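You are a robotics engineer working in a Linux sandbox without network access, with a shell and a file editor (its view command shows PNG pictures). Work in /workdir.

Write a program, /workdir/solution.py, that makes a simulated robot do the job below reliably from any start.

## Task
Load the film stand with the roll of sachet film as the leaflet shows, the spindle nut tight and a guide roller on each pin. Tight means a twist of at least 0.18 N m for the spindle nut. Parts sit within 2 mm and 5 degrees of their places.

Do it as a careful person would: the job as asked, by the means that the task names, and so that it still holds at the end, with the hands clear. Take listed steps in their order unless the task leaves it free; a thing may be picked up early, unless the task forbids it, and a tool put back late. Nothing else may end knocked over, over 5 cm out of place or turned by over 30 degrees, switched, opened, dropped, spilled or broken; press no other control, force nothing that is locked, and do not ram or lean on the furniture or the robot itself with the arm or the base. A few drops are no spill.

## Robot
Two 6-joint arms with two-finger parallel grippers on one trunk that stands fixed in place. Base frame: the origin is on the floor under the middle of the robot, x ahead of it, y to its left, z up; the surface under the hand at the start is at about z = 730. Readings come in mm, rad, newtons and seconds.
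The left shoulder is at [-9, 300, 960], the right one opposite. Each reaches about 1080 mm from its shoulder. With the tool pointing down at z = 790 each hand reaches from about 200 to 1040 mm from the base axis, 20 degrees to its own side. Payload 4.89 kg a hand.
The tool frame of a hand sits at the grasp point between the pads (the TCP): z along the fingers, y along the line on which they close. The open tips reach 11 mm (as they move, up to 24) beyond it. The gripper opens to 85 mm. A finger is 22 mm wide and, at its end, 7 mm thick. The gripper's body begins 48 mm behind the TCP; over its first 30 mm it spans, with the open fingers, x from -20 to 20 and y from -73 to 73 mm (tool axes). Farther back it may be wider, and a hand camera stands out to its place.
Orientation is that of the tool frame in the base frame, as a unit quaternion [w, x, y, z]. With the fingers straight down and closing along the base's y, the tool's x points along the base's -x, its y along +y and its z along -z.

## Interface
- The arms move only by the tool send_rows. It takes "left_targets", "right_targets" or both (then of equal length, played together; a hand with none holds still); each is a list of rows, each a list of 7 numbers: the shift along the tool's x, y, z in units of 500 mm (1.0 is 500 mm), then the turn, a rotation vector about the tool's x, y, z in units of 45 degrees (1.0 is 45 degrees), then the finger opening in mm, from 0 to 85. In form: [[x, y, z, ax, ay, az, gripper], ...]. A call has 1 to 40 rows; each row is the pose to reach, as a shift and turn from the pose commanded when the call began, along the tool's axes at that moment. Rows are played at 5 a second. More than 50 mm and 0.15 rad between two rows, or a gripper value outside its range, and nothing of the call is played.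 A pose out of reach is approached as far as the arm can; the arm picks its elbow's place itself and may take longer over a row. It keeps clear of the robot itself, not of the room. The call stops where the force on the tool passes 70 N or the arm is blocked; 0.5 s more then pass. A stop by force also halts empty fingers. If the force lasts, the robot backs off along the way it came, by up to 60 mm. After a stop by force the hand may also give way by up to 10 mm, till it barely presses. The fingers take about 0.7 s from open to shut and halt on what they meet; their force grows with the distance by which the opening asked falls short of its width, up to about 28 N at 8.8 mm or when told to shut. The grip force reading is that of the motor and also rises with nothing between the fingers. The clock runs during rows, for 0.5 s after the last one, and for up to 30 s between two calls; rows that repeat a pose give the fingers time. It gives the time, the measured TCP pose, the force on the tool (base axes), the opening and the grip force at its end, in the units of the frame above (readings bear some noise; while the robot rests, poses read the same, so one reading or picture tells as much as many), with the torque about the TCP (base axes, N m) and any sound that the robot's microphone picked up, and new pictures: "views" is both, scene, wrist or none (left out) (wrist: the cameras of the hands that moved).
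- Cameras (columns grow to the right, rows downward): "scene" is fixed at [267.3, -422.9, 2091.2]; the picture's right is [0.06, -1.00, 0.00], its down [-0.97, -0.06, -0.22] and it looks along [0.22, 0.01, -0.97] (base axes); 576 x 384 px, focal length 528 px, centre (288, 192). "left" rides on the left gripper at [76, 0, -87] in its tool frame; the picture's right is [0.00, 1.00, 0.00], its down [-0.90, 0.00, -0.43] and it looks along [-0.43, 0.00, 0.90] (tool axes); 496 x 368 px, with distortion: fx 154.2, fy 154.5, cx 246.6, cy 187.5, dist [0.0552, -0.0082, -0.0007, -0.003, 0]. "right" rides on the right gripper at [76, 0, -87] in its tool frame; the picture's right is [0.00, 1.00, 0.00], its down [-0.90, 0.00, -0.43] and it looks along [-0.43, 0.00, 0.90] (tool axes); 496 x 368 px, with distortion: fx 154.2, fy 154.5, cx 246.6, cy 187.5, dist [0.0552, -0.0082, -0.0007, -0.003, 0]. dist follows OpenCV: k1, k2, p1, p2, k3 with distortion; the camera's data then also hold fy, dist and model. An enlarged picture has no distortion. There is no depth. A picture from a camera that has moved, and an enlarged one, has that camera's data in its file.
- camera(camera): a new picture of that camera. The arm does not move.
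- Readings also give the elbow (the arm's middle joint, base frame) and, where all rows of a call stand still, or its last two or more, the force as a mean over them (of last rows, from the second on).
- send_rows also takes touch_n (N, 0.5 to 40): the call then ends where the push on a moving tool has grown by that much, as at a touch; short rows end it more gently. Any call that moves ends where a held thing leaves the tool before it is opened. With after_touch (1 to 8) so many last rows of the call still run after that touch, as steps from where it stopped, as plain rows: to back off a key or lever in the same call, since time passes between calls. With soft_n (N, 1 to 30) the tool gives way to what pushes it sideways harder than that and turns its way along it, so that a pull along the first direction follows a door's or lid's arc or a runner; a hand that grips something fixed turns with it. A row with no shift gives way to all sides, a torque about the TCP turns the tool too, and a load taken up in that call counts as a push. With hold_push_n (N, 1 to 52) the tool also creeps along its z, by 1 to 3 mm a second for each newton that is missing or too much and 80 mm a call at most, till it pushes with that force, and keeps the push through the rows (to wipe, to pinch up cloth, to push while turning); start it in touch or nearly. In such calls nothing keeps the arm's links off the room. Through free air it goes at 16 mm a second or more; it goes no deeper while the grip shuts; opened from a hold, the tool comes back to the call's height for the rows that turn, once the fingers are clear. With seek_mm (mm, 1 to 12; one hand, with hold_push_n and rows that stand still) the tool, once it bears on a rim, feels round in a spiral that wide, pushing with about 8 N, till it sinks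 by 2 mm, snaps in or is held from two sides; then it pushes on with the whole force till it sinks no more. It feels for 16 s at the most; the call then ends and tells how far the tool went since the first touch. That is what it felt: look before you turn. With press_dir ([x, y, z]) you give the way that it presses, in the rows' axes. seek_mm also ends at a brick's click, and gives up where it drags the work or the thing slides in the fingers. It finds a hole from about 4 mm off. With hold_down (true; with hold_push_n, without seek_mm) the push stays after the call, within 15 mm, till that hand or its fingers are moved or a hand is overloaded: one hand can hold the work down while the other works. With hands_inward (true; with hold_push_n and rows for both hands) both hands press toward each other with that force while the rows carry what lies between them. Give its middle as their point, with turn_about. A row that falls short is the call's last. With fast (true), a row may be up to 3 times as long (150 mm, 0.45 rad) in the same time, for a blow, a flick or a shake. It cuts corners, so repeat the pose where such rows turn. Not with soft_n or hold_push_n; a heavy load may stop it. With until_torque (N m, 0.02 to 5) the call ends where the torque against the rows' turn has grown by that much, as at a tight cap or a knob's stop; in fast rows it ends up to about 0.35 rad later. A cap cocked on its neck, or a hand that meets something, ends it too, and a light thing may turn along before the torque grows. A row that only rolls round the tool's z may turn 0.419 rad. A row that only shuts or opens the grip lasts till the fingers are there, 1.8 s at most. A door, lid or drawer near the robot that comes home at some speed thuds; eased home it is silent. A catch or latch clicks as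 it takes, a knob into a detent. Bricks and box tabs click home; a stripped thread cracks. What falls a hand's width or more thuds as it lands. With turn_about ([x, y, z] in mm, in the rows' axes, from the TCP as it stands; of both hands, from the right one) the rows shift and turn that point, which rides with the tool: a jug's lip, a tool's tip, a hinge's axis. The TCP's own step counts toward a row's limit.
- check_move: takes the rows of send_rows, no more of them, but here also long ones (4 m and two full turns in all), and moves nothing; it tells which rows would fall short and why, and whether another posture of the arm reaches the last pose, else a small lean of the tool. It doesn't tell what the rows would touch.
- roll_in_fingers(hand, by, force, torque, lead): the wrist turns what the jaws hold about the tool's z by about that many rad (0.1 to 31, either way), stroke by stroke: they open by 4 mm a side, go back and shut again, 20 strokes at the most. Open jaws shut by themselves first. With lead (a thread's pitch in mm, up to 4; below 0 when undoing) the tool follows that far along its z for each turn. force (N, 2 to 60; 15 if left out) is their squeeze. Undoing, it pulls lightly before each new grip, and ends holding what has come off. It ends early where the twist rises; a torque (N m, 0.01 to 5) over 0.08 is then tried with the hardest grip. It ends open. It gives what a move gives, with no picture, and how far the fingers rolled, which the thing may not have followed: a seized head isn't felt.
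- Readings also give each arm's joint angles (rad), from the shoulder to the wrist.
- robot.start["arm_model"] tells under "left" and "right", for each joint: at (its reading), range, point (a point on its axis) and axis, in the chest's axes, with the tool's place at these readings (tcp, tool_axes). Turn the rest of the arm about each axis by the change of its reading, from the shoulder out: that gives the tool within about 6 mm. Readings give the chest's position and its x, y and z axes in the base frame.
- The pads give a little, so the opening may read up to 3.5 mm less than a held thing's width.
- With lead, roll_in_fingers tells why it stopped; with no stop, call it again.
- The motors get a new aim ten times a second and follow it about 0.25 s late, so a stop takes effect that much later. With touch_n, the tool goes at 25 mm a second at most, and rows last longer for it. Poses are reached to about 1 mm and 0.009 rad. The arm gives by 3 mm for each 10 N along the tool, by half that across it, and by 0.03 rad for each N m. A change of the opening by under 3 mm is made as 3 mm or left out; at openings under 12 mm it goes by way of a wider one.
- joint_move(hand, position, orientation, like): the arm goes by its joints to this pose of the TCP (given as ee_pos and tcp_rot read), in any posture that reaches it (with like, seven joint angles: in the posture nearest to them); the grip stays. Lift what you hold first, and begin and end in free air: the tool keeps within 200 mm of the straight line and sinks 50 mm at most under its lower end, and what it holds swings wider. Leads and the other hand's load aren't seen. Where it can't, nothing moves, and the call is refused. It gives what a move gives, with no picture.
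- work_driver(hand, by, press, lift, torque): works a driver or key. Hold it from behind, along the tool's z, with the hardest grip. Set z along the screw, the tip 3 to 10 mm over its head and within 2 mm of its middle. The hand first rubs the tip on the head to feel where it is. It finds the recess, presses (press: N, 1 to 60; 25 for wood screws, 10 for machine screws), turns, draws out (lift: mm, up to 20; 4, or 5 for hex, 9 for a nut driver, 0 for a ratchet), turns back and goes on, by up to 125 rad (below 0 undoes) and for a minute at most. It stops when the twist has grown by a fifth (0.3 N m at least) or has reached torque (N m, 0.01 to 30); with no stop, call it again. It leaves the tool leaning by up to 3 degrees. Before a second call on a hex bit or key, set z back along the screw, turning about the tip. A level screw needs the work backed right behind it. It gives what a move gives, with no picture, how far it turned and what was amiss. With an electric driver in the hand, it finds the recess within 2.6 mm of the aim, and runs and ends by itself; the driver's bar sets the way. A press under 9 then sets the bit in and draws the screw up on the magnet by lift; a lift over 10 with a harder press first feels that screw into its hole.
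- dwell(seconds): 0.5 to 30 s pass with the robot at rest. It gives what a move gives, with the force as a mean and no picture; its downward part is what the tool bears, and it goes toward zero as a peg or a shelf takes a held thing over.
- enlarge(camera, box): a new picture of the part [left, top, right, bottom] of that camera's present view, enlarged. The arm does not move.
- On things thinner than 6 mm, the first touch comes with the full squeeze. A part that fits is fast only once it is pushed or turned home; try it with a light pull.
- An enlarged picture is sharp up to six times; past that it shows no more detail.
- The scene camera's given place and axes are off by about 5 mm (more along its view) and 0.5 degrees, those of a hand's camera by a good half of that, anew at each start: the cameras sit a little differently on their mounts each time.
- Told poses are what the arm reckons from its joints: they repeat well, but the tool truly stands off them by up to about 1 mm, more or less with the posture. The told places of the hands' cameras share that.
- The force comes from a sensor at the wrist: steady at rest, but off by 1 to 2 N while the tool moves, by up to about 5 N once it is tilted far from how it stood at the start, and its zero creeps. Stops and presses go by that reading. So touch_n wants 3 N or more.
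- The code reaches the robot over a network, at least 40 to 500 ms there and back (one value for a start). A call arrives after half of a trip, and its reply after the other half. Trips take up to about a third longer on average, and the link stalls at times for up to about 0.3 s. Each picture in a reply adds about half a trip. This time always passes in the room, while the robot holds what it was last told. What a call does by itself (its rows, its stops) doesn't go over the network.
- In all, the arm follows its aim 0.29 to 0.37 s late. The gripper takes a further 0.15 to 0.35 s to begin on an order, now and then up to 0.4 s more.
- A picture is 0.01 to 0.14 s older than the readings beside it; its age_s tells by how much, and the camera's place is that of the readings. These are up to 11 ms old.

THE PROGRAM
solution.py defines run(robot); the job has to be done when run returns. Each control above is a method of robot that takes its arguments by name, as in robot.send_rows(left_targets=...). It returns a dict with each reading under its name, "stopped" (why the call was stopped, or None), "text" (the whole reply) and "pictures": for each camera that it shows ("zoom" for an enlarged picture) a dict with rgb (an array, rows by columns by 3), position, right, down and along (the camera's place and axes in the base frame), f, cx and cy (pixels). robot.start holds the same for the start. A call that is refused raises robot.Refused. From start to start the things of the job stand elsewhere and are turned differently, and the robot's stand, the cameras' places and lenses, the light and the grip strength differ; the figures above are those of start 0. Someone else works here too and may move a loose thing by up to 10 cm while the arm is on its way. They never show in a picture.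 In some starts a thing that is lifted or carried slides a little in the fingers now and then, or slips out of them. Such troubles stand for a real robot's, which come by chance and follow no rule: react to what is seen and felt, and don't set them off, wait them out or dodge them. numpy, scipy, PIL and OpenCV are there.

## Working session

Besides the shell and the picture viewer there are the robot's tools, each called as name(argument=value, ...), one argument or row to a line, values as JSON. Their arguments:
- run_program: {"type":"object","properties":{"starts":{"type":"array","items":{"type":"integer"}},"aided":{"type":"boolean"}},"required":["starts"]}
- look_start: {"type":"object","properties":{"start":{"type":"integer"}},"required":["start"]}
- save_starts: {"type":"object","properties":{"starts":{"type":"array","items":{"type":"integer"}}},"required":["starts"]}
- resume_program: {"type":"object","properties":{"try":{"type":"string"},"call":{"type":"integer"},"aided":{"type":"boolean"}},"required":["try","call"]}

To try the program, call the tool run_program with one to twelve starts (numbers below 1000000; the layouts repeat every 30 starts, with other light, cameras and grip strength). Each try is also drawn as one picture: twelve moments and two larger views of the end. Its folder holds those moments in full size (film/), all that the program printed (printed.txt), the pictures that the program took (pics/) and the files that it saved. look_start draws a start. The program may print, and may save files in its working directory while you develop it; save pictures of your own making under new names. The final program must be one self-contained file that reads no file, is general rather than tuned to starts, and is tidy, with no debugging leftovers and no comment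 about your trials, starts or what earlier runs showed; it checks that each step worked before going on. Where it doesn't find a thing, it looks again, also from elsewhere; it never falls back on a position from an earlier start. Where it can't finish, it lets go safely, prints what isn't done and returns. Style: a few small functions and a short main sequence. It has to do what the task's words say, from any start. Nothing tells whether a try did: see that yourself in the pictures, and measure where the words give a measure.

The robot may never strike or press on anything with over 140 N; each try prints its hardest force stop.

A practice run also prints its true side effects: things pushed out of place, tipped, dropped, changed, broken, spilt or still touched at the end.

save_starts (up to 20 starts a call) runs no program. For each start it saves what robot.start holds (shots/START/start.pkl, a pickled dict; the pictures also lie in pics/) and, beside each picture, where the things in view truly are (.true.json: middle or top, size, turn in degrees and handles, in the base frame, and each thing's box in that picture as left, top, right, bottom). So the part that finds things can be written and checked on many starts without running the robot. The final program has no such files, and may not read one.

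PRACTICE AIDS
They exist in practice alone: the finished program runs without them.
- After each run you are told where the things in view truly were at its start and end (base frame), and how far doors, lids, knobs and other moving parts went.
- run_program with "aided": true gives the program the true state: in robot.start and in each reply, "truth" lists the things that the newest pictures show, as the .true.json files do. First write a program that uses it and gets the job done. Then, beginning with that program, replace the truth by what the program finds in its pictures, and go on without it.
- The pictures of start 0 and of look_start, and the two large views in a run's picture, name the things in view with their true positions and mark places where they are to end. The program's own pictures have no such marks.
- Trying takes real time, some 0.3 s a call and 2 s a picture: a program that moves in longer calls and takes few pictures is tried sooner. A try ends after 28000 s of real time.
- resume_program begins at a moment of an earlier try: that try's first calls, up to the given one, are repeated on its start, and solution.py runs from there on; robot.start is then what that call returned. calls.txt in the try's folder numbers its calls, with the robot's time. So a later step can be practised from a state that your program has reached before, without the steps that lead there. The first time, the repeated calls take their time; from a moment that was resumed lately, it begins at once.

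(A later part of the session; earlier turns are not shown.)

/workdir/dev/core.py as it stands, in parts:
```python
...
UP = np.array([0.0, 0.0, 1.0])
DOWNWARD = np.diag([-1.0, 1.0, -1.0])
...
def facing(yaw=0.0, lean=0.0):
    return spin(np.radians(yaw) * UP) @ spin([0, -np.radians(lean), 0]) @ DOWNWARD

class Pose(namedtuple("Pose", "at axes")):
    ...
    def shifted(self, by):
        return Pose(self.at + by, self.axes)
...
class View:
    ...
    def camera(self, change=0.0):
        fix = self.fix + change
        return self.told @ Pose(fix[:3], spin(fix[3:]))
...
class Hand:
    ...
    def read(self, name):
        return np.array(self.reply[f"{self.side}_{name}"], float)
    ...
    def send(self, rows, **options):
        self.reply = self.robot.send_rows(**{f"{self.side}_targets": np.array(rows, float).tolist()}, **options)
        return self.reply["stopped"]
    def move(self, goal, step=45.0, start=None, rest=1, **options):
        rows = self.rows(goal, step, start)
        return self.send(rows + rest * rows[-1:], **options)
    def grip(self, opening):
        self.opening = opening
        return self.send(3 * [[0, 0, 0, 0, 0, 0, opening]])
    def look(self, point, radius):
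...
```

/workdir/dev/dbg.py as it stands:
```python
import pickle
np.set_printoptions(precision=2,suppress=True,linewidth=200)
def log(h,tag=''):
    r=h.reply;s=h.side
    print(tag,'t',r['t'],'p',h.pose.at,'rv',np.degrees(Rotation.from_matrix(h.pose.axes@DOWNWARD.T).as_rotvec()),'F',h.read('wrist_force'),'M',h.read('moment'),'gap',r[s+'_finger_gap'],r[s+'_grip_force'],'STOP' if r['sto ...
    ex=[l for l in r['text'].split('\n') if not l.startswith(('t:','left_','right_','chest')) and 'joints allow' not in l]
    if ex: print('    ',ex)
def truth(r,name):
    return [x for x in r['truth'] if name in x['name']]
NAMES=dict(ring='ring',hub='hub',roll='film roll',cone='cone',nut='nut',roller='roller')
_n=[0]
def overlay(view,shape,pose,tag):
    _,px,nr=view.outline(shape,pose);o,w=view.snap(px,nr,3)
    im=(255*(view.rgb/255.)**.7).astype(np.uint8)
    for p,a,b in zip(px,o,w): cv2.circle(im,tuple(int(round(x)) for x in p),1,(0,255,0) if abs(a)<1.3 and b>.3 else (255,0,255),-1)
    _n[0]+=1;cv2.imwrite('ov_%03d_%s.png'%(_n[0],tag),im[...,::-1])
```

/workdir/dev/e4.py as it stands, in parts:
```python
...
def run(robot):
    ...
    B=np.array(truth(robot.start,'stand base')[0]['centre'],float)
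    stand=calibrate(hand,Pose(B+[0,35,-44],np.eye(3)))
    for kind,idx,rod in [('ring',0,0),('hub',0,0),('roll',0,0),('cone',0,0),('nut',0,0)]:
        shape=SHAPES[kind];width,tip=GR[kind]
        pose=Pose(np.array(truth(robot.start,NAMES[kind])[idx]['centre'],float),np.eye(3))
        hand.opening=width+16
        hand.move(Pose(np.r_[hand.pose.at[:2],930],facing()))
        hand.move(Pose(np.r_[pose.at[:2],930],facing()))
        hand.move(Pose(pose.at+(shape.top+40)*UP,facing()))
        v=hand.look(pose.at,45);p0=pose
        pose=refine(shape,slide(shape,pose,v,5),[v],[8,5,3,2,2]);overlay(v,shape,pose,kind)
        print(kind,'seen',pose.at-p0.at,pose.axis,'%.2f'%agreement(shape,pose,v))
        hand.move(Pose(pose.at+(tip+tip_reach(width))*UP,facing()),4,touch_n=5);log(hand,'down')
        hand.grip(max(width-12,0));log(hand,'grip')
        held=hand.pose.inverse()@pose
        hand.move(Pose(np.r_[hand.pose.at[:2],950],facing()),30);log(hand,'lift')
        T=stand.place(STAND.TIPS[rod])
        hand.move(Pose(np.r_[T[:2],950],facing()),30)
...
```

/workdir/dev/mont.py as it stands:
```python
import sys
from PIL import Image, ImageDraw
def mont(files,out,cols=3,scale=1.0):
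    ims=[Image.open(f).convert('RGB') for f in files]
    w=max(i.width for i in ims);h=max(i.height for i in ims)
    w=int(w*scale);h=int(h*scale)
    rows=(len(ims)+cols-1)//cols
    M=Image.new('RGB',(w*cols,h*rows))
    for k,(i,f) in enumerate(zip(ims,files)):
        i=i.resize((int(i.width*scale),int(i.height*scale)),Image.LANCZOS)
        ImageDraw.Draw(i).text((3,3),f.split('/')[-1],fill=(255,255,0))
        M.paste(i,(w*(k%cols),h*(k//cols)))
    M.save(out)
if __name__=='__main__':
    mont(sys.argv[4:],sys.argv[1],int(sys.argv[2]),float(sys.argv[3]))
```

```bash
cd /workdir; R=$(ls -d runs/* | tail -1); cat $R/printed.txt | cut -c1-260; tail -3 $R/calls.txt; python3 dev/mont.py dev/m.png 4 0.8 $(ls $R/ov_*held.png | awk 'NR%2==0') $R/ov_*set.png
```

```text
touch t 21.6 p [ 635.4 -374.7  880.6] rv [-0.34  0.11 -0.11] F [0.  0.1 1.4] M [0.01 0.03 0.02] gap 0.0 22.9 STOP
     ["stopped in row 10 (right hand): the force on the tool changed by as much as was asked; the commanded pose now lies on the row's line, as far along as the tool got"]
stand [ 635.29 -376.2   754.3 ] [ 0.    0.   -0.21] fix [-0.25 -4.31 -3.32] [-0.12 -0.03  0.07] [0.76 0.74 0.83 0.82 0.81 0.74 0.78 0.76]
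ring seen [ 1.23 -5.19 -0.69] [0.03 0.01 1.  ] 0.02
down t 34.0 p [ 496.  -172.1  764.4] rv [-0.11  0.11  0.  ] F [0.2 0.  0.7] M [0.02 0.03 0.01] gap 52.4 0.0 
grip t 35.8 p [ 496.  -172.1  764.4] rv [-0.11  0.11  0.  ] F [ 0.3 -0.2  0.4] M [0.05 0.04 0.01] gap 24.4 0.1 
lift t 38.3 p [ 495.5 -171.9  949.6] rv [0. 0. 0.] F [-0.3  0.  -0.5] M [ 0.01 -0.05  0.01] gap 24.4 0.1 
   held [-1.86  4.01 22.02] [ 0.01 -0.   -1.  ] change [-1.59  4.06  0.94] 0.24 off [1.68 4.06 5.29] tilt [-0.04 -0.01  1.  ]
   held [-4.17  3.45 17.93] [ 0.   -0.04 -1.  ] change [-2.31 -0.56 -4.09] 0.19 off [3.04 0.32 8.22] tilt [ 0.01 -0.04  1.  ]
enter t 47.5 p [ 631.5 -379.6  868.1] rv [-2.75  0.34  0.  ] F [-0.1 -0.1  0. ] M [0.03 0.   0.  ] gap 24.4 0.0 
seat t 51.3 p [ 631.2 -379.8  813.1] rv [-2.75  0.34  0.  ] F [-0.4 -0.5  0.4] M [ 0.08 -0.04  0.02] gap 24.4 0.0 
   set [-1.78  0.2   1.99] [0.03 0.03 1.  ] 0.10 [{'name': 'cork brake ring', 'centre': [500.0, -252.0, 744.0], 'size': [36.0, 36.0, 8.0], 'yaw': 96.0, 'tilt': 0, 'foot_top_z': [740.0, 748.0]}]
hub seen [ 0.92 -1.14  1.34] [-0. -0.  1.] 0.76
down t 65.3 p [ 688.4 -135.6  770.8] rv [0.11 0.   0.  ] F [-0.2 -0.1  0.6] M [ 0.03 -0.01  0.  ] gap 40.5 0.1 
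grip t 67.2 p [ 688.4 -135.5  771. ] rv [-0.46 -0.11  0.  ] F [-0.4  0.   1.2] M [-0.02 -0.05  0.01] gap 24.4 27.9 
lift t 69.4 p [ 689.7 -136.3  950.1] rv [0.11 0.   0.  ] F [-0.4 -0.6 -0.2] M [ 0.09 -0.03 -0.02] gap 24.4 28.0 
   held [-0.25  0.19 19.66] [ 0. -0. -1.] change [ 0.23 -0.32  0.  ] 0.63 off [0.35 0.24 6.16] tilt [-0.    0.01  1.  ]
   held [-0.27  0.19 19.67] [ 0. -0. -1.] change [-0.02 -0.    0.01] 0.66 off [ 0.09 -0.78  4.16] tilt [0.01 0.   1.  ]
enter t 78.1 p [ 635.  -375.4  876.4] rv [-1.03  0.46  0.  ] F [-0.2 -1.1  0.2] M [ 0.01 -0.05  0.01] gap 24.4 28.2 
seat t 82.3 p [ 634.7 -375.8  813.2] rv [-1.03  0.46  0.  ] F [-0.5  0.2  0.6] M [-0.02 -0.06  0.01] gap 24.4 28.0 
   set [-0.07  0.29 10.78] [-0. -0.  1.] 0.71 [{'name': 'flanged hub', 'centre': [635.0, -375.0, 764.0], 'size': [60.0, 60.0, 21.0], 'yaw': -101.0, 'tilt': 0, 'foot_top_z': [754.0, 775.0]}]
roll seen [-0.78 -1.12  0.78] [-0. -0.  1.] 0.86
down t 96.9 p [ 565.  -658.   797.9] rv [-0.11 -0.11  0.  ] F [-0.7  0.3  0.2] M [-0.05 -0.13  0.  ] gap 70.0 0.1 
grip t 98.9 p [ 565.1 -658.   798.2] rv [-0.11 -0.23  0.  ] F [-0.5  0.6  0.5] M [-0.01 -0.09  0.01] gap 54.0 27.3 
lift t 101.2 p [ 565.7 -658.1  950.4] rv [0.23 0.23 0.  ] F [-0.7  0.2 -2.1] M [-0.02 -0.08 -0.01] gap 54.0 27.8 
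   held [-0.02  0.23 26.2 ] [-0. -0. -1.] change [-0.    0.3  -0.22] 0.83 off [0.53 0.37 6.44] tilt [-0.  0.  1.]
   held [-0.04  0.25 26.21] [-0. -0. -1.] change [-0.02  0.01  0.01] 0.81 off [ 0.42 -0.3   3.91] tilt [-0.  0.  1.]
enter t 109.6 p [ 634.6 -375.9  903.4] rv [-1.38 -0.34  0.  ] F [-0.2  0.  -1. ] M [ 0.02 -0.01  0.02] gap 54.0 27.7 
seat t 114.8 p [ 635.  -375.4  821.7] rv [-1.38 -0.34  0.  ] F [-0.4  0.1 -1.2] M [ 0.   -0.06  0.02] gap 54.0 27.8 
   set [ 0.32 -0.28 35.82] [-0. -0.  1.] 0.89 [{'name': 'film roll', 'centre': [635.0, -376.0, 789.0], 'size': [54.0, 54.0, 62.0], 'yaw': 176.0, 'tilt': 0, 'foot_top_z': [758.0, 820.0]}]
cone seen [-0.55 -1.43  1.12] [-0.  0.  1.] 0.89
down t 129.0 p [ 662.1 -700.6  775. ] rv [0.   0.   0.11] F [-0.2  0.1  0.8] M [-0.02  0.    0.  ] gap 60.3 0.0 
grip t 131.1 p [ 662.1 -700.6  775.1] rv [0.   0.11 0.11] F [-0.5 -0.2  0.9] M [ 0.04 -0.03  0.01] gap 44.0 27.8 
lift t 133.3 p [ 661.6 -700.4  949.4] rv [0.   0.11 0.11] F [-0.3  0.6 -0.2] M [-0.1  -0.04  0.01] gap 44.0 28.0 
   held [ 0.63  0.15 23.96] [ 0.    0.01 -1.  ] change [ 0.03 -0.01 -0.02] 0.84 off [ 0.33 -0.15  6.04] tilt [-0.    0.01  1.  ]
   held [ 0.61  0.15 23.97] [ 0.01  0.01 -1.  ] change [-0.02 -0.    0.01] 0.83 off [0.08 0.25 3.85] tilt [ 0.   -0.01  1.  ]
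enter t 142.1 p [ 636.3 -377.1  881.3] rv [0.8  0.34 0.23] F [-0.5  0.   0.8] M [ 0.01 -0.03  0.02] gap 44.0 27.9 
seat t 144.7 p [ 636.1 -376.8  850.5] rv [0.8  0.34 0.23] F [-0.2  0.3  0.4] M [-0.03  0.    0.03] gap 44.0 28.1 
   set [ 0.16 -0.   65.91] [-0.  0.  1.] 0.82 [{'name': 'clamping cone', 'centre': [635.0, -375.0, 819.0], 'size': [44.0, 44.0, 21.0], 'yaw': 71.0, 'tilt': 0, 'foot_top_z': [809.0, 830.0]}]
nut seen [-0.4  -1.29  1.2 ] [-0. -0.  1.] 0.86
down t 157.9 p [ 731.3 -504.8  770.1] rv [-0.11  0.    0.23] F [-0.7 -0.1  0.2] M [ 0.   -0.08  0.04] gap 44.8 0.1 
grip t 159.7 p [ 731.3 -504.9  770.3] rv [-0.11  0.   -0.46] F [ 0.  -0.2  0.7] M [-0.01  0.01  0.04] gap 27.6 27.7 
lift t 161.9 p [ 730.7 -505.8  949.3] rv [ 0.34 -0.23  0.11] F [-0.1  0.2 -0.5] M [-0.04 -0.01  0.  ] gap 27.6 27.7 
   held [-0.25  0.21 21.13] [ 0.  0. -1.] change [0.05 0.56 0.03] 0.82 off [-0.3   0.63  5.85] tilt [-0.    0.01  1.  ]
   held [-0.09  0.21 20.89] [ 0.  0. -1.] change [ 0.16 -0.   -0.24] 0.83 off [ 0.12 -0.45  4.12] tilt [ 0.01 -0.01  1.  ]
enter t 170.0 p [ 634.9 -376.7  875.5] rv [0.57 0.23 0.23] F [-1.2  0.1  0.5] M [ 0.04 -0.07  0.03] gap 27.6 28.0 STOP
     ["stopped in row 9 (right hand): the force on the tool changed by as much as was asked; the commanded pose now lies on the row's line, as far along as the tool got"]
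104 167.0 s send_rows
105 167.2 s enlarge
106 170.0 s send_rows
```

```bash
cd /workdir; python3 - <<'E'
s=open('dev/e4.py').read()
s=s.replace("""        hand.move(Pose(pose.at+(shape.top+40)*UP,facing()))
""","""        for _ in range(2):
            hand.move(Pose(pose.at+(shape.top+40)*UP,facing()))
            pose=Pose(np.array(truth(robot.camera(camera='right'),NAMES[kind])[idx]['centre'],float),np.eye(3))
""")
s+="""
    hand.move(hand.pose.shifted(-4*UP),1,touch_n=5);log(hand,'thread')
    for k in range(2):
        rows=[[0,0,0,0,0,0.3*i/(np.pi/4),hand.opening] for i in range(1,5)]
        hand.send(rows,hold_push_n=4);log(hand,'turn')
        print(truth(robot.camera(camera='right'),'nut'))
"""
open('dev/e4.py','w').write(s)
E
cat dev/core.py dev/dbg.py dev/e4.py > solution.py
```

```text
(no output)
```

run_program(
  starts=[0],
  aided=true,
)

```text
start 0: the program ran to its end; ended at 184 s after 126 calls; force stops 0; side effects: film nut is still touched; picture: runs/009_start0/film.png
truly, at the start (base frame, mm): cork brake ring middle [495.0, -167.0, 744.0], turned 96.0 degrees; flanged hub middle [688.0, -134.0, 750.0], turned -106.0 degrees; film roll middle [566.0, -657.0, 771.0], turned 176.0 degrees; clamping cone middle [662.0, -699.0, 750.0], turned 70.0 degrees; guide roller middle [743.0, -278.0, 771.0], turned 5.0 degrees; guide roller middle [558.0, -225.0, 771.0], turned -74.0 degrees; spindle nut middle [732.0, -504.0, 748.0], turned -53.0 degrees; film stand base middle [635.0, -410.0, 798.0], turned -90.0 degrees; film stand work board middle [625.0, -410.0, 741.0], turned -90.0 degrees
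truly, at the end (base frame, mm): cork brake ring middle [635.0, -375.0, 758.0], turned 101.0 degrees; flanged hub middle [635.0, -375.0, 772.0], turned -101.0 degrees; film roll middle [636.0, -375.0, 797.0], turned 176.0 degrees; clamping cone middle [635.0, -375.0, 827.0], turned 70.0 degrees; guide roller middle [743.0, -278.0, 771.0], turned 5.0 degrees; guide roller middle [558.0, -225.0, 771.0], turned -74.0 degrees; spindle nut middle [635.0, -375.0, 853.0], turned 168.0 degrees; film stand base middle [635.0, -410.0, 798.0], turned -90.0 degrees; film stand work board middle [625.0, -410.0, 741.0], turned -90.0 degrees; film stand leaflet middle [907.0, -398.0, 863.0], turned -90.0 degrees; kitchen scale tare button middle [564.0, 395.0, 779.0], slid to -0.0 (shut 0.0, open 2.0); kitchen scale middle [650.0, 450.0, 769.0], turned -90.0 degrees
truly, parts that move: kitchen scale tare button slides from 0 (shut) to 2 (open) mm: -0 at the start, -0 to -0 on the way, -0 at the end
-0.01 -0.01  1.  ]
   held [ 0.38  0.23 24.27] [ 0.   -0.01 -1.  ] change [-0.   -0.01 -0.  ] 0.84 off [ 0.04 -0.76  3.4 ] tilt [0.01 0.   1.  ]
enter t 148.5 p [ 636.1 -376.   881.7] rv [-0.92  0.11 -0.23] F [-0.3 -0.1  0.2] M [ 0.01 -0.03  0.  ] gap 44.0 27.7 
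seat t 151.1 p [ 635.8 -376.2  852.1] rv [-0.92  0.11 -0.23] F [-0.5 -0.2  1.1] M [ 0.01 -0.08  0.03] gap 44.0 28.0 STOP
     ["stopped in row 9 (right hand): the force on the tool changed by as much as was asked; the commanded pose now lies on the row's line, as far along as the tool got"]
   set [ 0.28  0.44 73.61] [-0.01 -0.    1.  ] 0.81 [{'name': 'clamping cone', 'centre': [635.0, -375.0, 827.0], 'size': [44.0, 44.0, 21.0], 'yaw': 70.0, 'tilt': 0, 'foot_top_z': [817.0, 838.0]}]
nut seen [-0.59 -1.35  1.29] [-0.  0.  1.] 0.85
down t 165.9 p [ 731.2 -504.9  770.3] rv [-0.34 -0.11 -0.11] F [-0.8 -0.2  0.5] M [ 0.04 -0.1   0.03] gap 44.8 0.0 
grip t 167.7 p [ 731.4 -504.9  770.5] rv [-0.34  0.46 -0.11] F [-0.4 -0.6  1.4] M [ 0.04 -0.06  0.02] gap 27.6 28.1 
lift t 170.0 p [ 729.9 -505.4  949.4] rv [ 0.11 -0.23  0.34] F [-1.2 -0.3 -0.7] M [ 0.04 -0.15  0.  ] gap 27.6 27.8 
   held [-0.07  0.15 21.12] [ 0.01 -0.   -1.  ] change [ 0.1   0.47 -0.08] 0.83 off [0.67 0.57 5.4 ] tilt [0.   0.01 1.  ]
   held [-0.04  0.13 21.11] [ 0.  0. -1.] change [ 0.03 -0.02 -0.01] 0.81 off [-0.35 -0.54  4.26] tilt [0. 0. 1.]
enter t 178.0 p [ 635.1 -376.2  875.8] rv [-0.11  1.03 -0.11] F [-1.8 -0.5  0.4] M [-0.03 -0.03  0.02] gap 27.6 27.7 STOP
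     ["stopped in row 9 (right hand): the force on the tool changed by as much as was asked; the commanded pose now lies on the row's line, as far along as the tool got"]
thread t 179.7 p [ 635.1 -376.2  875.8] rv [-0.23  1.03 -0.11] F [-0.7 -0.4  0.8] M [-0.01 -0.03  0.04] gap 27.6 27.9 STOP
     ["stopped in row 5 (right hand): the force on the tool changed by as much as was asked; the commanded pose now lies on the row's line, as far along as the tool got"]
turn t 181.3 p [ 635.5 -375.7  875.5] rv [ -0.37   0.85 -68.65] F [-0.4 -0.1  3. ] M [ 0.14 -0.26  0.03] gap 27.6 27.7 
[{'name': 'spindle nut', 'centre': [635.0, -375.0, 853.0], 'size': [28.0, 28.0, 16.0], 'yaw': -122.0, 'tilt': 0, 'foot_top_z': [845.0, 861.0]}]
turn t 183.2 p [ 636.2 -376.   875.2] rv [  -1.03    0.74 -137.54] F [4.2 0.2 0.4] M [ 0.08 -0.18  0.07] gap 27.6 28.1 
[{'name': 'spindle nut', 'centre': [635.0, -375.0, 853.0], 'size': [28.0, 28.0, 16.0], 'yaw': 168.0, 'tilt': 0, 'foot_top_z': [845.0, 861.0]}]
```

```bash
cd /workdir; R=$(ls -d runs/* | tail -1); echo $R; sed -n 4,13p $R/printed.txt | cut -c1-260; tail -8 $R/calls.txt; python3 dev/mont.py dev/m.png 4 0.8 $(ls $R/ov_*held.png | awk 'NR%2==0') $R/ov_*set.png
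```

```text
runs/009_start0
ring seen [ 0.51 -0.42  0.79] [-0. -0.  1.] 0.90
down t 35.5 p [ 496.2 -167.4  765.5] rv [0.   0.   0.23] F [-0.4 -0.1  0.7] M [ 0.03 -0.05  0.  ] gap 52.4 0.2 
grip t 37.3 p [ 496.2 -167.4  765.5] rv [0.   0.   0.23] F [-0.4 -0.1  0.6] M [ 0.02 -0.06  0.  ] gap 35.6 27.6 
lift t 40.0 p [ 495.5 -168.3  950.1] rv [0.   0.   0.23] F [ 0.  -0.4 -0.1] M [0.03 0.01 0.  ] gap 35.6 28.4 
   held [ 0.4   0.13 21.03] [ 0.01 -0.   -1.  ] change [-0.29  0.15  0.32] 0.73 off [0.2  0.5  5.58] tilt [-0.01 -0.    1.  ]
   held [ 0.42  0.13 20.99] [ 0.01 -0.   -1.  ] change [ 0.03  0.01 -0.04] 0.80 off [0.03 0.36 3.64] tilt [0.01 0.01 1.  ]
enter t 48.6 p [ 636.1 -376.7  871.2] rv [-0.57  1.03 -0.23] F [-0.1 -0.1  0.7] M [0.02 0.   0.02] gap 35.1 28.0 
seat t 52.6 p [ 636.4 -376.7  813.7] rv [-0.57  1.03 -0.23] F [ 0.  -0.2  0.6] M [0.04 0.01 0.03] gap 35.1 27.5 
   set [ 0.26 -0.28  4.44] [-0.01 -0.    1.  ] 0.74 [{'name': 'cork brake ring', 'centre': [635.0, -375.0, 758.0], 'size': [36.0, 36.0, 8.0], 'yaw': 101.0, 'tilt': 0, 'foot_top_z': [754.0, 762.0]}]
hub seen [ 0.97 -1.36  1.42] [-0. -0.  1.] 0.79
119 175.1 s send_rows
120 175.3 s enlarge
121 178.0 s send_rows
122 179.7 s send_rows
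123 181.3 s send_rows
124 181.5 s camera
125 183.2 s send_rows
126 183.3 s camera
```

View /workdir/dev/m.png

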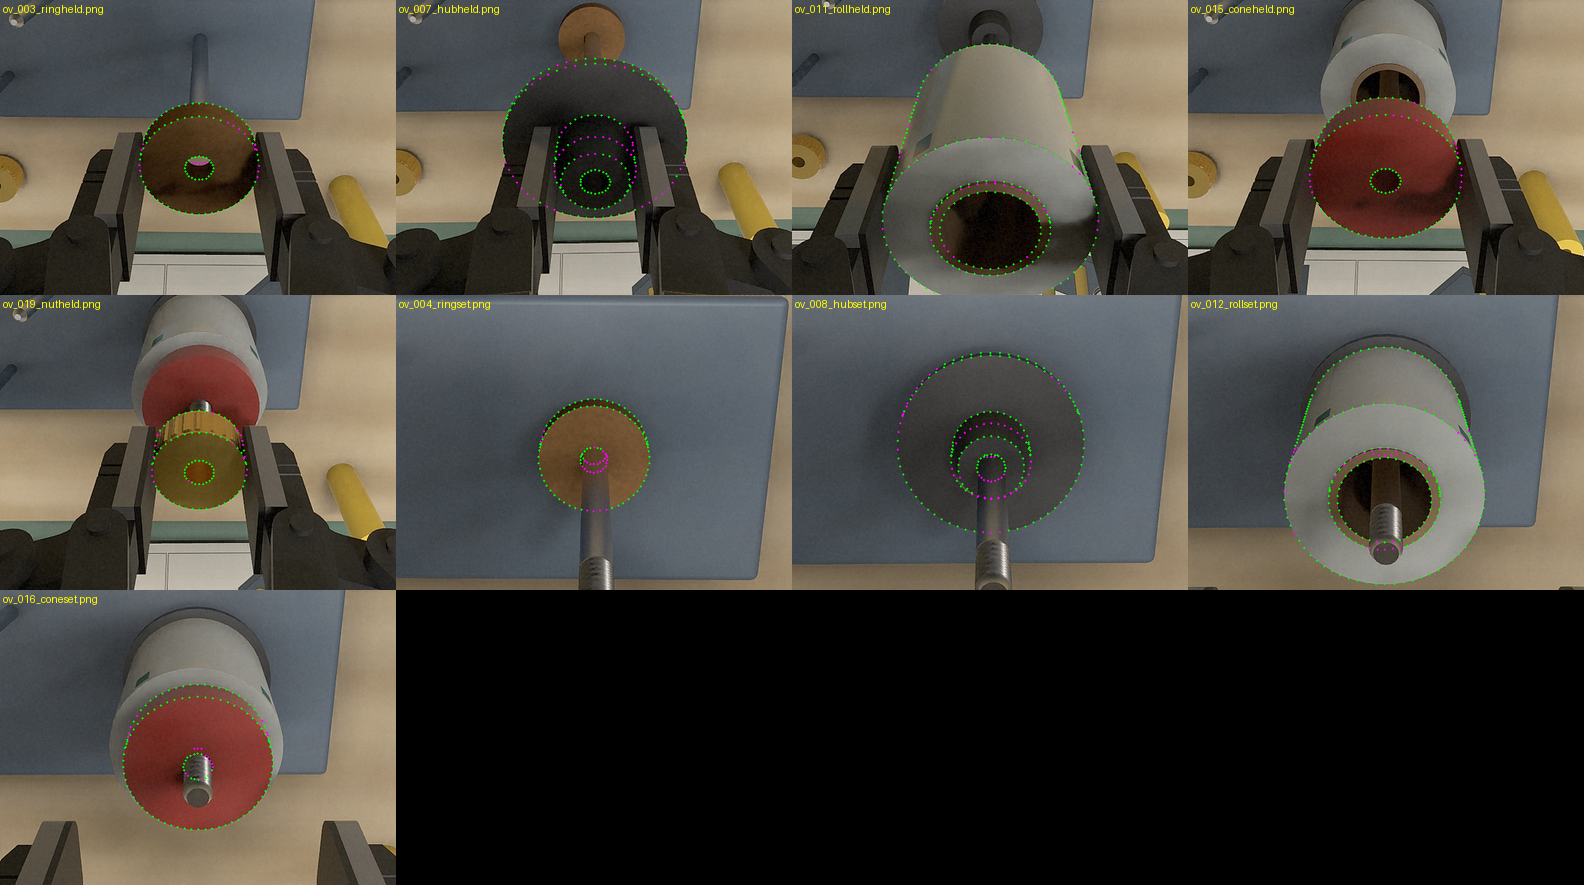

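```bash
cd /workdir; cat > dev/e5.py <<'E'
def run(robot):
    left,hand=Hand(robot,'left'),Hand(robot,'right')
    hand.opening=16
    log(hand,'start')
    for k in range(8):
        hand.reply=robot.roll_in_fingers(hand='right',by=12.5,force=15,torque=0.25,lead=1.25);log(hand,'roll')
        print({k:v for k,v in hand.reply.items() if not k.startswith(('left','right','chest','text','truth','pictures'))})
        r=robot.camera(camera='right');print(truth(r,'nut'))
        v=hand.look(np.array([635,-375,850.]),45)
        if 'tight' in hand.reply['text'] or 'twist' in hand.reply['text'] and k>2: break
    hand.opening=50
    hand.move(hand.pose.shifted(60*UP))
    for g in ([935,-740,775],[900,-740,775],[1100,-420,900]):
        r=robot.check_move(right_targets=hand.rows(Pose(np.array(g,float),facing()),1000));print(r)
E
cat dev/core.py dev/dbg.py dev/e5.py > solution.py
```

```text
(no output)
```

resume_program(
  try="009_start0",
  call=122,
  aided=true,
)

```text
start 0: the program crashed; ended at 180 s after 0 calls; force stops 0; side effects: film nut is still touched; picture: runs/010_start0/film.png
truly, at the start (base frame, mm): cork brake ring middle [495.0, -167.0, 744.0], turned 96.0 degrees; flanged hub middle [688.0, -134.0, 750.0], turned -106.0 degrees; film roll middle [566.0, -657.0, 771.0], turned 176.0 degrees; clamping cone middle [662.0, -699.0, 750.0], turned 70.0 degrees; guide roller middle [743.0, -278.0, 771.0], turned 5.0 degrees; guide roller middle [558.0, -225.0, 771.0], turned -74.0 degrees; spindle nut middle [732.0, -504.0, 748.0], turned -53.0 degrees; film stand base middle [635.0, -410.0, 798.0], turned -90.0 degrees; film stand work board middle [625.0, -410.0, 741.0], turned -90.0 degrees
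truly, at the end (base frame, mm): cork brake ring middle [635.0, -375.0, 758.0], turned 101.0 degrees; flanged hub middle [635.0, -375.0, 772.0], turned -101.0 degrees; film roll middle [636.0, -375.0, 797.0], turned 176.0 degrees; clamping cone middle [635.0, -375.0, 827.0], turned 70.0 degrees; guide roller middle [743.0, -278.0, 771.0], turned 5.0 degrees; guide roller middle [558.0, -225.0, 771.0], turned -74.0 degrees; spindle nut middle [635.0, -375.0, 853.0], turned -53.0 degrees; film stand base middle [635.0, -410.0, 798.0], turned -90.0 degrees; film stand work board middle [625.0, -410.0, 741.0], turned -90.0 degrees; film stand leaflet middle [907.0, -398.0, 863.0], turned -90.0 degrees; kitchen scale tare button middle [564.0, 395.0, 779.0], slid to -0.0 (shut 0.0, open 2.0); kitchen scale middle [650.0, 450.0, 769.0], turned -90.0 degrees
truly, parts that move: kitchen scale tare button slides from 0 (shut) to 2 (open) mm: -0 at the start, -0 to -0 on the way, -0 at the end
Traceback (most recent call last):
  File "solution.py", line 244, in run
    left,hand=Hand(robot,'left'),Hand(robot,'right')
              ~~~~^^^^^^^^^^^^^^
  File "solution.py", line 197, in __init__
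    self.lens = robot.start["pictures"][side]
                ~~~~~~~~~~~~~~~~~~~~~~~^^^^^^
KeyError: 'left'
```

```bash
cd /workdir; R=$(ls -d runs/* | tail -1); echo $R; cat $R/printed.txt | cut -c1-600 | head -24
```

```text
runs/010_start0
Traceback (most recent call last):
  File "solution.py", line 244, in run
    left,hand=Hand(robot,'left'),Hand(robot,'right')
              ~~~~^^^^^^^^^^^^^^
  File "solution.py", line 197, in __init__
    self.lens = robot.start["pictures"][side]
                ~~~~~~~~~~~~~~~~~~~~~~~^^^^^^
KeyError: 'left'
```

```bash
cd /workdir; sed -i 's/self.lens = robot.start\["pictures"\]\[side\]/self.lens = robot.camera(camera=side)["pictures"][side]/' dev/core.py; cat dev/core.py dev/dbg.py dev/e5.py > solution.py
```

```text
(no output)
```

resume_program(
  try="009_start0",
  call=122,
  aided=true,
)

```text
start 0: the program ran to its end; ended at 360 s after 18 calls; force stops 0; side effects: none; picture: runs/011_start0/film.png
truly, at the start (base frame, mm): cork brake ring middle [495.0, -167.0, 744.0], turned 96.0 degrees; flanged hub middle [688.0, -134.0, 750.0], turned -106.0 degrees; film roll middle [566.0, -657.0, 771.0], turned 176.0 degrees; clamping cone middle [662.0, -699.0, 750.0], turned 70.0 degrees; guide roller middle [743.0, -278.0, 771.0], turned 5.0 degrees; guide roller middle [558.0, -225.0, 771.0], turned -74.0 degrees; spindle nut middle [732.0, -504.0, 748.0], turned -53.0 degrees; film stand base middle [635.0, -410.0, 798.0], turned -90.0 degrees; film stand work board middle [625.0, -410.0, 741.0], turned -90.0 degrees
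truly, at the end (base frame, mm): flanged hub middle [635.0, -375.0, 772.0], turned -101.0 degrees; film roll middle [636.0, -375.0, 797.0], turned 175.0 degrees; clamping cone middle [635.0, -375.0, 827.0], turned 70.0 degrees; guide roller middle [743.0, -278.0, 771.0], turned 5.0 degrees; guide roller middle [558.0, -225.0, 771.0], turned -74.0 degrees; spindle nut middle [635.0, -375.0, 846.0], turned -70.0 degrees; film stand base middle [635.0, -410.0, 798.0], turned -90.0 degrees; film stand work board middle [625.0, -410.0, 741.0], turned -90.0 degrees; film stand leaflet middle [907.0, -398.0, 863.0], turned -90.0 degrees; kitchen scale tare button middle [564.0, 395.0, 779.0], slid to -0.0 (shut 0.0, open 2.0); kitchen scale middle [650.0, 450.0, 769.0], turned -90.0 degrees
truly, parts that move: kitchen scale tare button slides from 0 (shut) to 2 (open) mm: -0 at the start, -0 to -0 on the way, -0 at the end
.0, -398.0, 863.0], 'size': [420.0, 193.0, 265.0], 'yaw': -90.0, 'tilt': 0, 'foot_top_z': [730.0, 995.0]}, {'name': 'kitchen scale tare button', 'centre': [564.0, 395.0, 779.0], 'handles': [[564.0, 395.0, 781.0]], 'moves': 'slides', 'axis': [0.0, 0.0, -1.0], 'now': -0.0, 'shut_open': [0.0, 2.0]}, {'name': 'kitchen scale', 'centre': [650.0, 450.0, 769.0], 'size': [170.0, 220.0, 18.0], 'yaw': -90.0, 'tilt': 0, 'foot_top_z': [760.0, 778.0]}], 'pictures': {}}
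{'stopped': None, 'text': 'right hand would fall short: row 2 (row 2: joint 3 at its end (1 is at the shoulder); short by 138.0 mm and 0.07 rad; no clear posture reaches the last pose from here)', 'right hand would fall short': 'row 2 (row 2: joint 3 at its end (1 is at the shoulder); short by 138.0 mm and 0.07 rad; no clear posture reaches the last pose from here)', 'truth': [{'name': 'flanged hub', 'centre': [635.0, -375.0, 772.0], 'size': [60.0, 60.0, 21.0], 'yaw': -101.0, 'tilt': 0, 'foot_top_z': [762.0, 783.0]}, {'name': 'film roll', 'centre': [636.0, -375.0, 797.0], 'size': [54.0, 54.0, 62.0], 'yaw': 175.0, 'tilt': 0, 'foot_top_z': [766.0, 828.0]}, {'name': 'clamping cone', 'centre': [635.0, -375.0, 827.0], 'size': [44.0, 44.0, 21.0], 'yaw': 70.0, 'tilt': 0, 'foot_top_z': [817.0, 838.0]}, {'name': 'guide roller', 'centre': [743.0, -278.0, 771.0], 'size': [20.0, 20.0, 62.0], 'yaw': 5.0, 'tilt': 0, 'foot_top_z': [740.0, 802.0]}, {'name': 'guide roller', 'centre': [558.0, -225.0, 771.0], 'size': [20.0, 20.0, 62.0], 'yaw': -74.0, 'tilt': 0, 'foot_top_z': [740.0, 802.0]}, {'name': 'spindle nut', 'centre': [635.0, -375.0, 846.0], 'size': [28.0, 28.0, 16.0], 'yaw': -70.0, 'tilt': 0, 'foot_top_z': [838.0, 854.0]}, {'name': 'film stand base', 'centre': [635.0, -410.0, 798.0], 'size': [190.0, 100.0, 116.0], 'yaw': -90.0, 'tilt': 0, 'foot_top_z': [740.0, 856.0]}, {'name': 'film stand work board', 'centre': [625.0, -410.0, 741.0], 'size': [900.0, 320.0, 22.0], 'yaw': -90.0, 'tilt': 0, 'foot_top_z': [730.0, 752.0]}, {'name': 'film stand leaflet', 'centre': [907.0, -398.0, 863.0], 'size': [420.0, 193.0, 265.0], 'yaw': -90.0, 'tilt': 0, 'foot_top_z': [730.0, 995.0]}, {'name': 'kitchen scale tare button', 'centre': [564.0, 395.0, 779.0], 'handles': [[564.0, 395.0, 781.0]], 'moves':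 'slides', 'axis': [0.0, 0.0, -1.0], 'now': -0.0, 'shut_open': [0.0, 2.0]}, {'name': 'kitchen scale', 'centre': [650.0, 450.0, 769.0], 'size': [170.0, 220.0, 18.0], 'yaw': -90.0, 'tilt': 0, 'foot_top_z': [760.0, 778.0]}], 'pictures': {}}
```

```bash
cd /workdir; R=$(ls -d runs/* | tail -1); echo $R; cat $R/printed.txt | cut -c1-400 | head -14
```

```text
runs/011_start0
start t 179.7 p [ 635.1 -376.3  875.9] rv [-0.23  1.03 -0.11] F [-0.7 -0.4  0.8] M [-0.01 -0.03  0.04] gap 27.6 27.5 STOP
     ["stopped in row 5 (right hand): the force on the tool changed by as much as was asked; the commanded pose now lies on the row's line, as far along as the tool got"]
roll t 234.9 p [ 635.8 -376.3  872.3] rv [-0.11  1.38  3.9 ] F [-0.2 -0.1  0.6] M [0. 0. 0.] gap 41.6 0.1 
     ['fingers rolled: 12.497', 'strokes: 6']
{'stopped': None, 't': 234.9, 'fingers rolled': 12.497, 'strokes': 6}
[{'name': 'spindle nut', 'centre': [635.0, -375.0, 851.0], 'size': [28.0, 28.0, 16.0], 'yaw': -52.0, 'tilt': 0, 'foot_top_z': [843.0, 859.0]}]
roll t 289.5 p [ 636.1 -376.3  870.4] rv [-0.11  1.38  8.15] F [-0.2  0.   0. ] M [ 0.01 -0.01  0.01] gap 41.6 0.0 
     ['fingers rolled: 12.497', 'strokes: 6']
{'stopped': None, 't': 289.5, 'fingers rolled': 12.497, 'strokes': 6}
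[{'name': 'spindle nut', 'centre': [635.0, -375.0, 848.0], 'size': [28.0, 28.0, 16.0], 'yaw': -49.0, 'tilt': 0, 'foot_top_z': [840.0, 856.0]}]
roll t 344.0 p [ 636.  -376.2  868.8] rv [-0.11  1.26 12.06] F [-0.5 -0.2 -0.3] M [ 0.03 -0.07  0.01] gap 41.6 0.1 
     ['fingers rolled: 12.497', 'strokes: 6']
{'stopped': None, 't': 344.0, 'fingers rolled': 12.497, 'strokes': 6}
[{'name': 'spindle nut', 'centre': [635.0, -375.0, 846.0], 'size': [28.0, 28.0, 16.0], 'yaw': -46.0, 'tilt': 0, 'foot_top_z': [838.0, 854.0]}]
```

```bash
cd /workdir; R=runs/011_start0; cat $R/printed.txt | cut -c1-330 | tail -n +15
```

```text
roll t 357.9 p [ 636.1 -376.4  868.8] rv [ -0.23   1.26 -13.67] F [ 0.  -0.6  0.4] M [ 0.09 -0.01 -0.01] gap 42.0 0.0 STOP
     ['fingers rolled: 0.14', 'strokes: 2', 'stopped: the twist at the wrist rose to the torque asked for']
{'stopped': 'the twist at the wrist rose to the torque asked for', 't': 357.9, 'fingers rolled': 0.14, 'strokes': 2}
[{'name': 'spindle nut', 'centre': [635.0, -375.0, 846.0], 'size': [28.0, 28.0, 16.0], 'yaw': -70.0, 'tilt': 0, 'foot_top_z': [838.0, 854.0]}]
{'stopped': None, 'text': 'right hand would fall short: row 2 (row 2: joint 3 at its end (1 is at the shoulder); short by 7.0 mm and 0.0 rad; no clear posture reaches the last pose from here; it does with the tool turned by [0.0, -0.524, 0.0] rad about the base axes)', 'right hand would fall short': 'row 2 (row 2: joint 3 at its
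{'stopped': None, 'text': 'every row is in reach', 'every row is in reach': '', 'truth': [{'name': 'flanged hub', 'centre': [635.0, -375.0, 772.0], 'size': [60.0, 60.0, 21.0], 'yaw': -101.0, 'tilt': 0, 'foot_top_z': [762.0, 783.0]}, {'name': 'film roll', 'centre': [636.0, -375.0, 797.0], 'size': [54.0, 54.0, 62.0], 'yaw': 175.0,
{'stopped': None, 'text': 'right hand would fall short: row 2 (row 2: joint 3 at its end (1 is at the shoulder); short by 138.0 mm and 0.07 rad; no clear posture reaches the last pose from here)', 'right hand would fall short': 'row 2 (row 2: joint 3 at its end (1 is at the shoulder); short by 138.0 mm and 0.07 rad; no clear pos
```

```bash
cd /workdir; tail -8 runs/011_start0/calls.txt; cat > dev/e6.py <<'E'
def run(robot):
    left,hand=Hand(robot,'left'),Hand(robot,'right')
    hand.grip(10);log(hand,'grip')
    for k in range(14):
        hand.send([[0,0,0,0,0,0.03/(np.pi/4),10]]*3);
        print(k,'yaw %.1f'%np.degrees(Rotation.from_matrix(hand.pose.axes@DOWNWARD.T).as_rotvec())[2],hand.read('moment'),truth(robot.camera(camera='right'),'nut')[0]['yaw'],[l for l in hand.reply['text'].split('\n') if 'sound' in l or 'heard' in l or 'crack' in l])
    hand.grip(50)
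    hand.move(hand.pose.shifted(80*UP))
    hand.move(Pose(np.array([450,-420,1000.]),facing(90,40)))
    out=[]
    for yaw,gap in [(0,85),(90,85),(90,54),(90,30)]:
        left.opening=gap
        left.move(Pose(np.array([450,-60,900.]),facing(yaw)),rest=4)
        v=hand.look(np.array([450,-60,1020.]),170)
        out.append((left.pose.at,left.pose.axes,v.told.at,v.told.axes,v.f,v.centre,v.rgb))
    pickle.dump(out,open('e6.pkl','wb'))
E
cat dev/core.py dev/dbg.py dev/e6.py > solution.py
```

```text
133 344.4 s enlarge
134 357.9 s roll_in_fingers
135 358.1 s camera
136 358.4 s enlarge
137 359.9 s send_rows
138 360.0 s check_move
139 360.2 s check_move
140 360.4 s check_move
```

resume_program(
  try="011_start0",
  call=135,
  aided=true,
)

```text
start 0: the program ran to its end; ended at 404 s after 42 calls; force stops 0; side effects: none; picture: runs/012_start0/film.png
truly, at the start (base frame, mm): cork brake ring middle [495.0, -167.0, 744.0], turned 96.0 degrees; flanged hub middle [688.0, -134.0, 750.0], turned -106.0 degrees; film roll middle [566.0, -657.0, 771.0], turned 176.0 degrees; clamping cone middle [662.0, -699.0, 750.0], turned 70.0 degrees; guide roller middle [743.0, -278.0, 771.0], turned 5.0 degrees; guide roller middle [558.0, -225.0, 771.0], turned -74.0 degrees; spindle nut middle [732.0, -504.0, 748.0], turned -53.0 degrees; film stand base middle [635.0, -410.0, 798.0], turned -90.0 degrees; film stand work board middle [625.0, -410.0, 741.0], turned -90.0 degrees
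truly, at the end (base frame, mm): flanged hub middle [635.0, -375.0, 772.0], turned -101.0 degrees; film roll middle [636.0, -375.0, 797.0], turned 175.0 degrees; clamping cone middle [635.0, -375.0, 827.0], turned 70.0 degrees; guide roller middle [743.0, -278.0, 771.0], turned 5.0 degrees; guide roller middle [558.0, -225.0, 771.0], turned -74.0 degrees; spindle nut middle [635.0, -375.0, 846.0], turned -72.0 degrees; film stand base middle [635.0, -410.0, 798.0], turned -90.0 degrees; film stand work board middle [625.0, -410.0, 741.0], turned -90.0 degrees
truly, parts that move: kitchen scale tare button slides from 0 (shut) to 2 (open) mm: -0 at the start, -0 to -0 on the way, -0 at the end
grip t 360.7 p [ 636.1 -376.2  868.8] rv [ -0.23   1.26 -13.67] F [0.3 0.5 0. ] M [ 0.08 -0.02 -0.01] gap 27.2 28.0 
0 yaw -15.1 [-0.01 -0.03  0.26] -70.0 []
1 yaw -16.8 [ 0.01 -0.01  0.28] -70.0 []
2 yaw -18.5 [ 0.21 -0.12  0.17] -71.0 []
3 yaw -20.3 [-0.1   0.01  0.19] -71.0 []
4 yaw -22.0 [ 0.17 -0.06  0.17] -71.0 []
5 yaw -23.9 [ 0.   -0.03  0.23] -72.0 []
6 yaw -25.3 [ 0.19 -0.11  0.14] -72.0 []
7 yaw -27.1 [ 0.18 -0.17  0.14] -72.0 []
8 yaw -29.0 [-0.01 -0.05  0.15] -72.0 []
9 yaw -30.9 [ 0.07 -0.07  0.09] -72.0 []
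10 yaw -32.3 [-0.05  0.    0.11] -72.0 []
11 yaw -34.4 [ 0.05 -0.05  0.05] -72.0 []
12 yaw -36.0 [ 0.19 -0.03  0.04] -72.0 []
13 yaw -37.8 [0.07 0.   0.09] -72.0 []
```

```bash
cd /workdir; R=$(ls -d runs/* | tail -1); cat > dev/t4.py <<E
import pickle,numpy as np,cv2
D=pickle.load(open('$R/e6.pkl','rb'));ims=[]
for k,(p,R,C,M,f,c,rgb) in enumerate(D):
    u,w=np.meshgrid(np.arange(-130,130,.6),np.arange(-330,40,.6))
    P=p+u[...,None]*R[:,0 if k==0 else 1]+w[...,None]*R[:,2]
    L=(P-C)@M;q=(L[...,:2]/L[...,2:]*f+c).astype(np.float32)
    im=cv2.remap((255*(rgb/255.)**.5).astype(np.uint8),q,None,cv2.INTER_CUBIC)
    for a in range(-120,121,20):
        x=int((a+130)/.6);im[::4,x]=(255,255,0);cv2.putText(im,str(a),(x-10,610),0,.3,(255,0,0))
    for a in range(-320,40,20):
        y=int((a+330)/.6);im[y,::4]=(255,255,0);cv2.putText(im,str(a),(0,y),0,.35,(255,0,0))
    ims.append(im)
cv2.imwrite('dev/m.png',np.hstack(ims)[...,::-1])
E
python3 dev/t4.py
```

```text
(no output)
```

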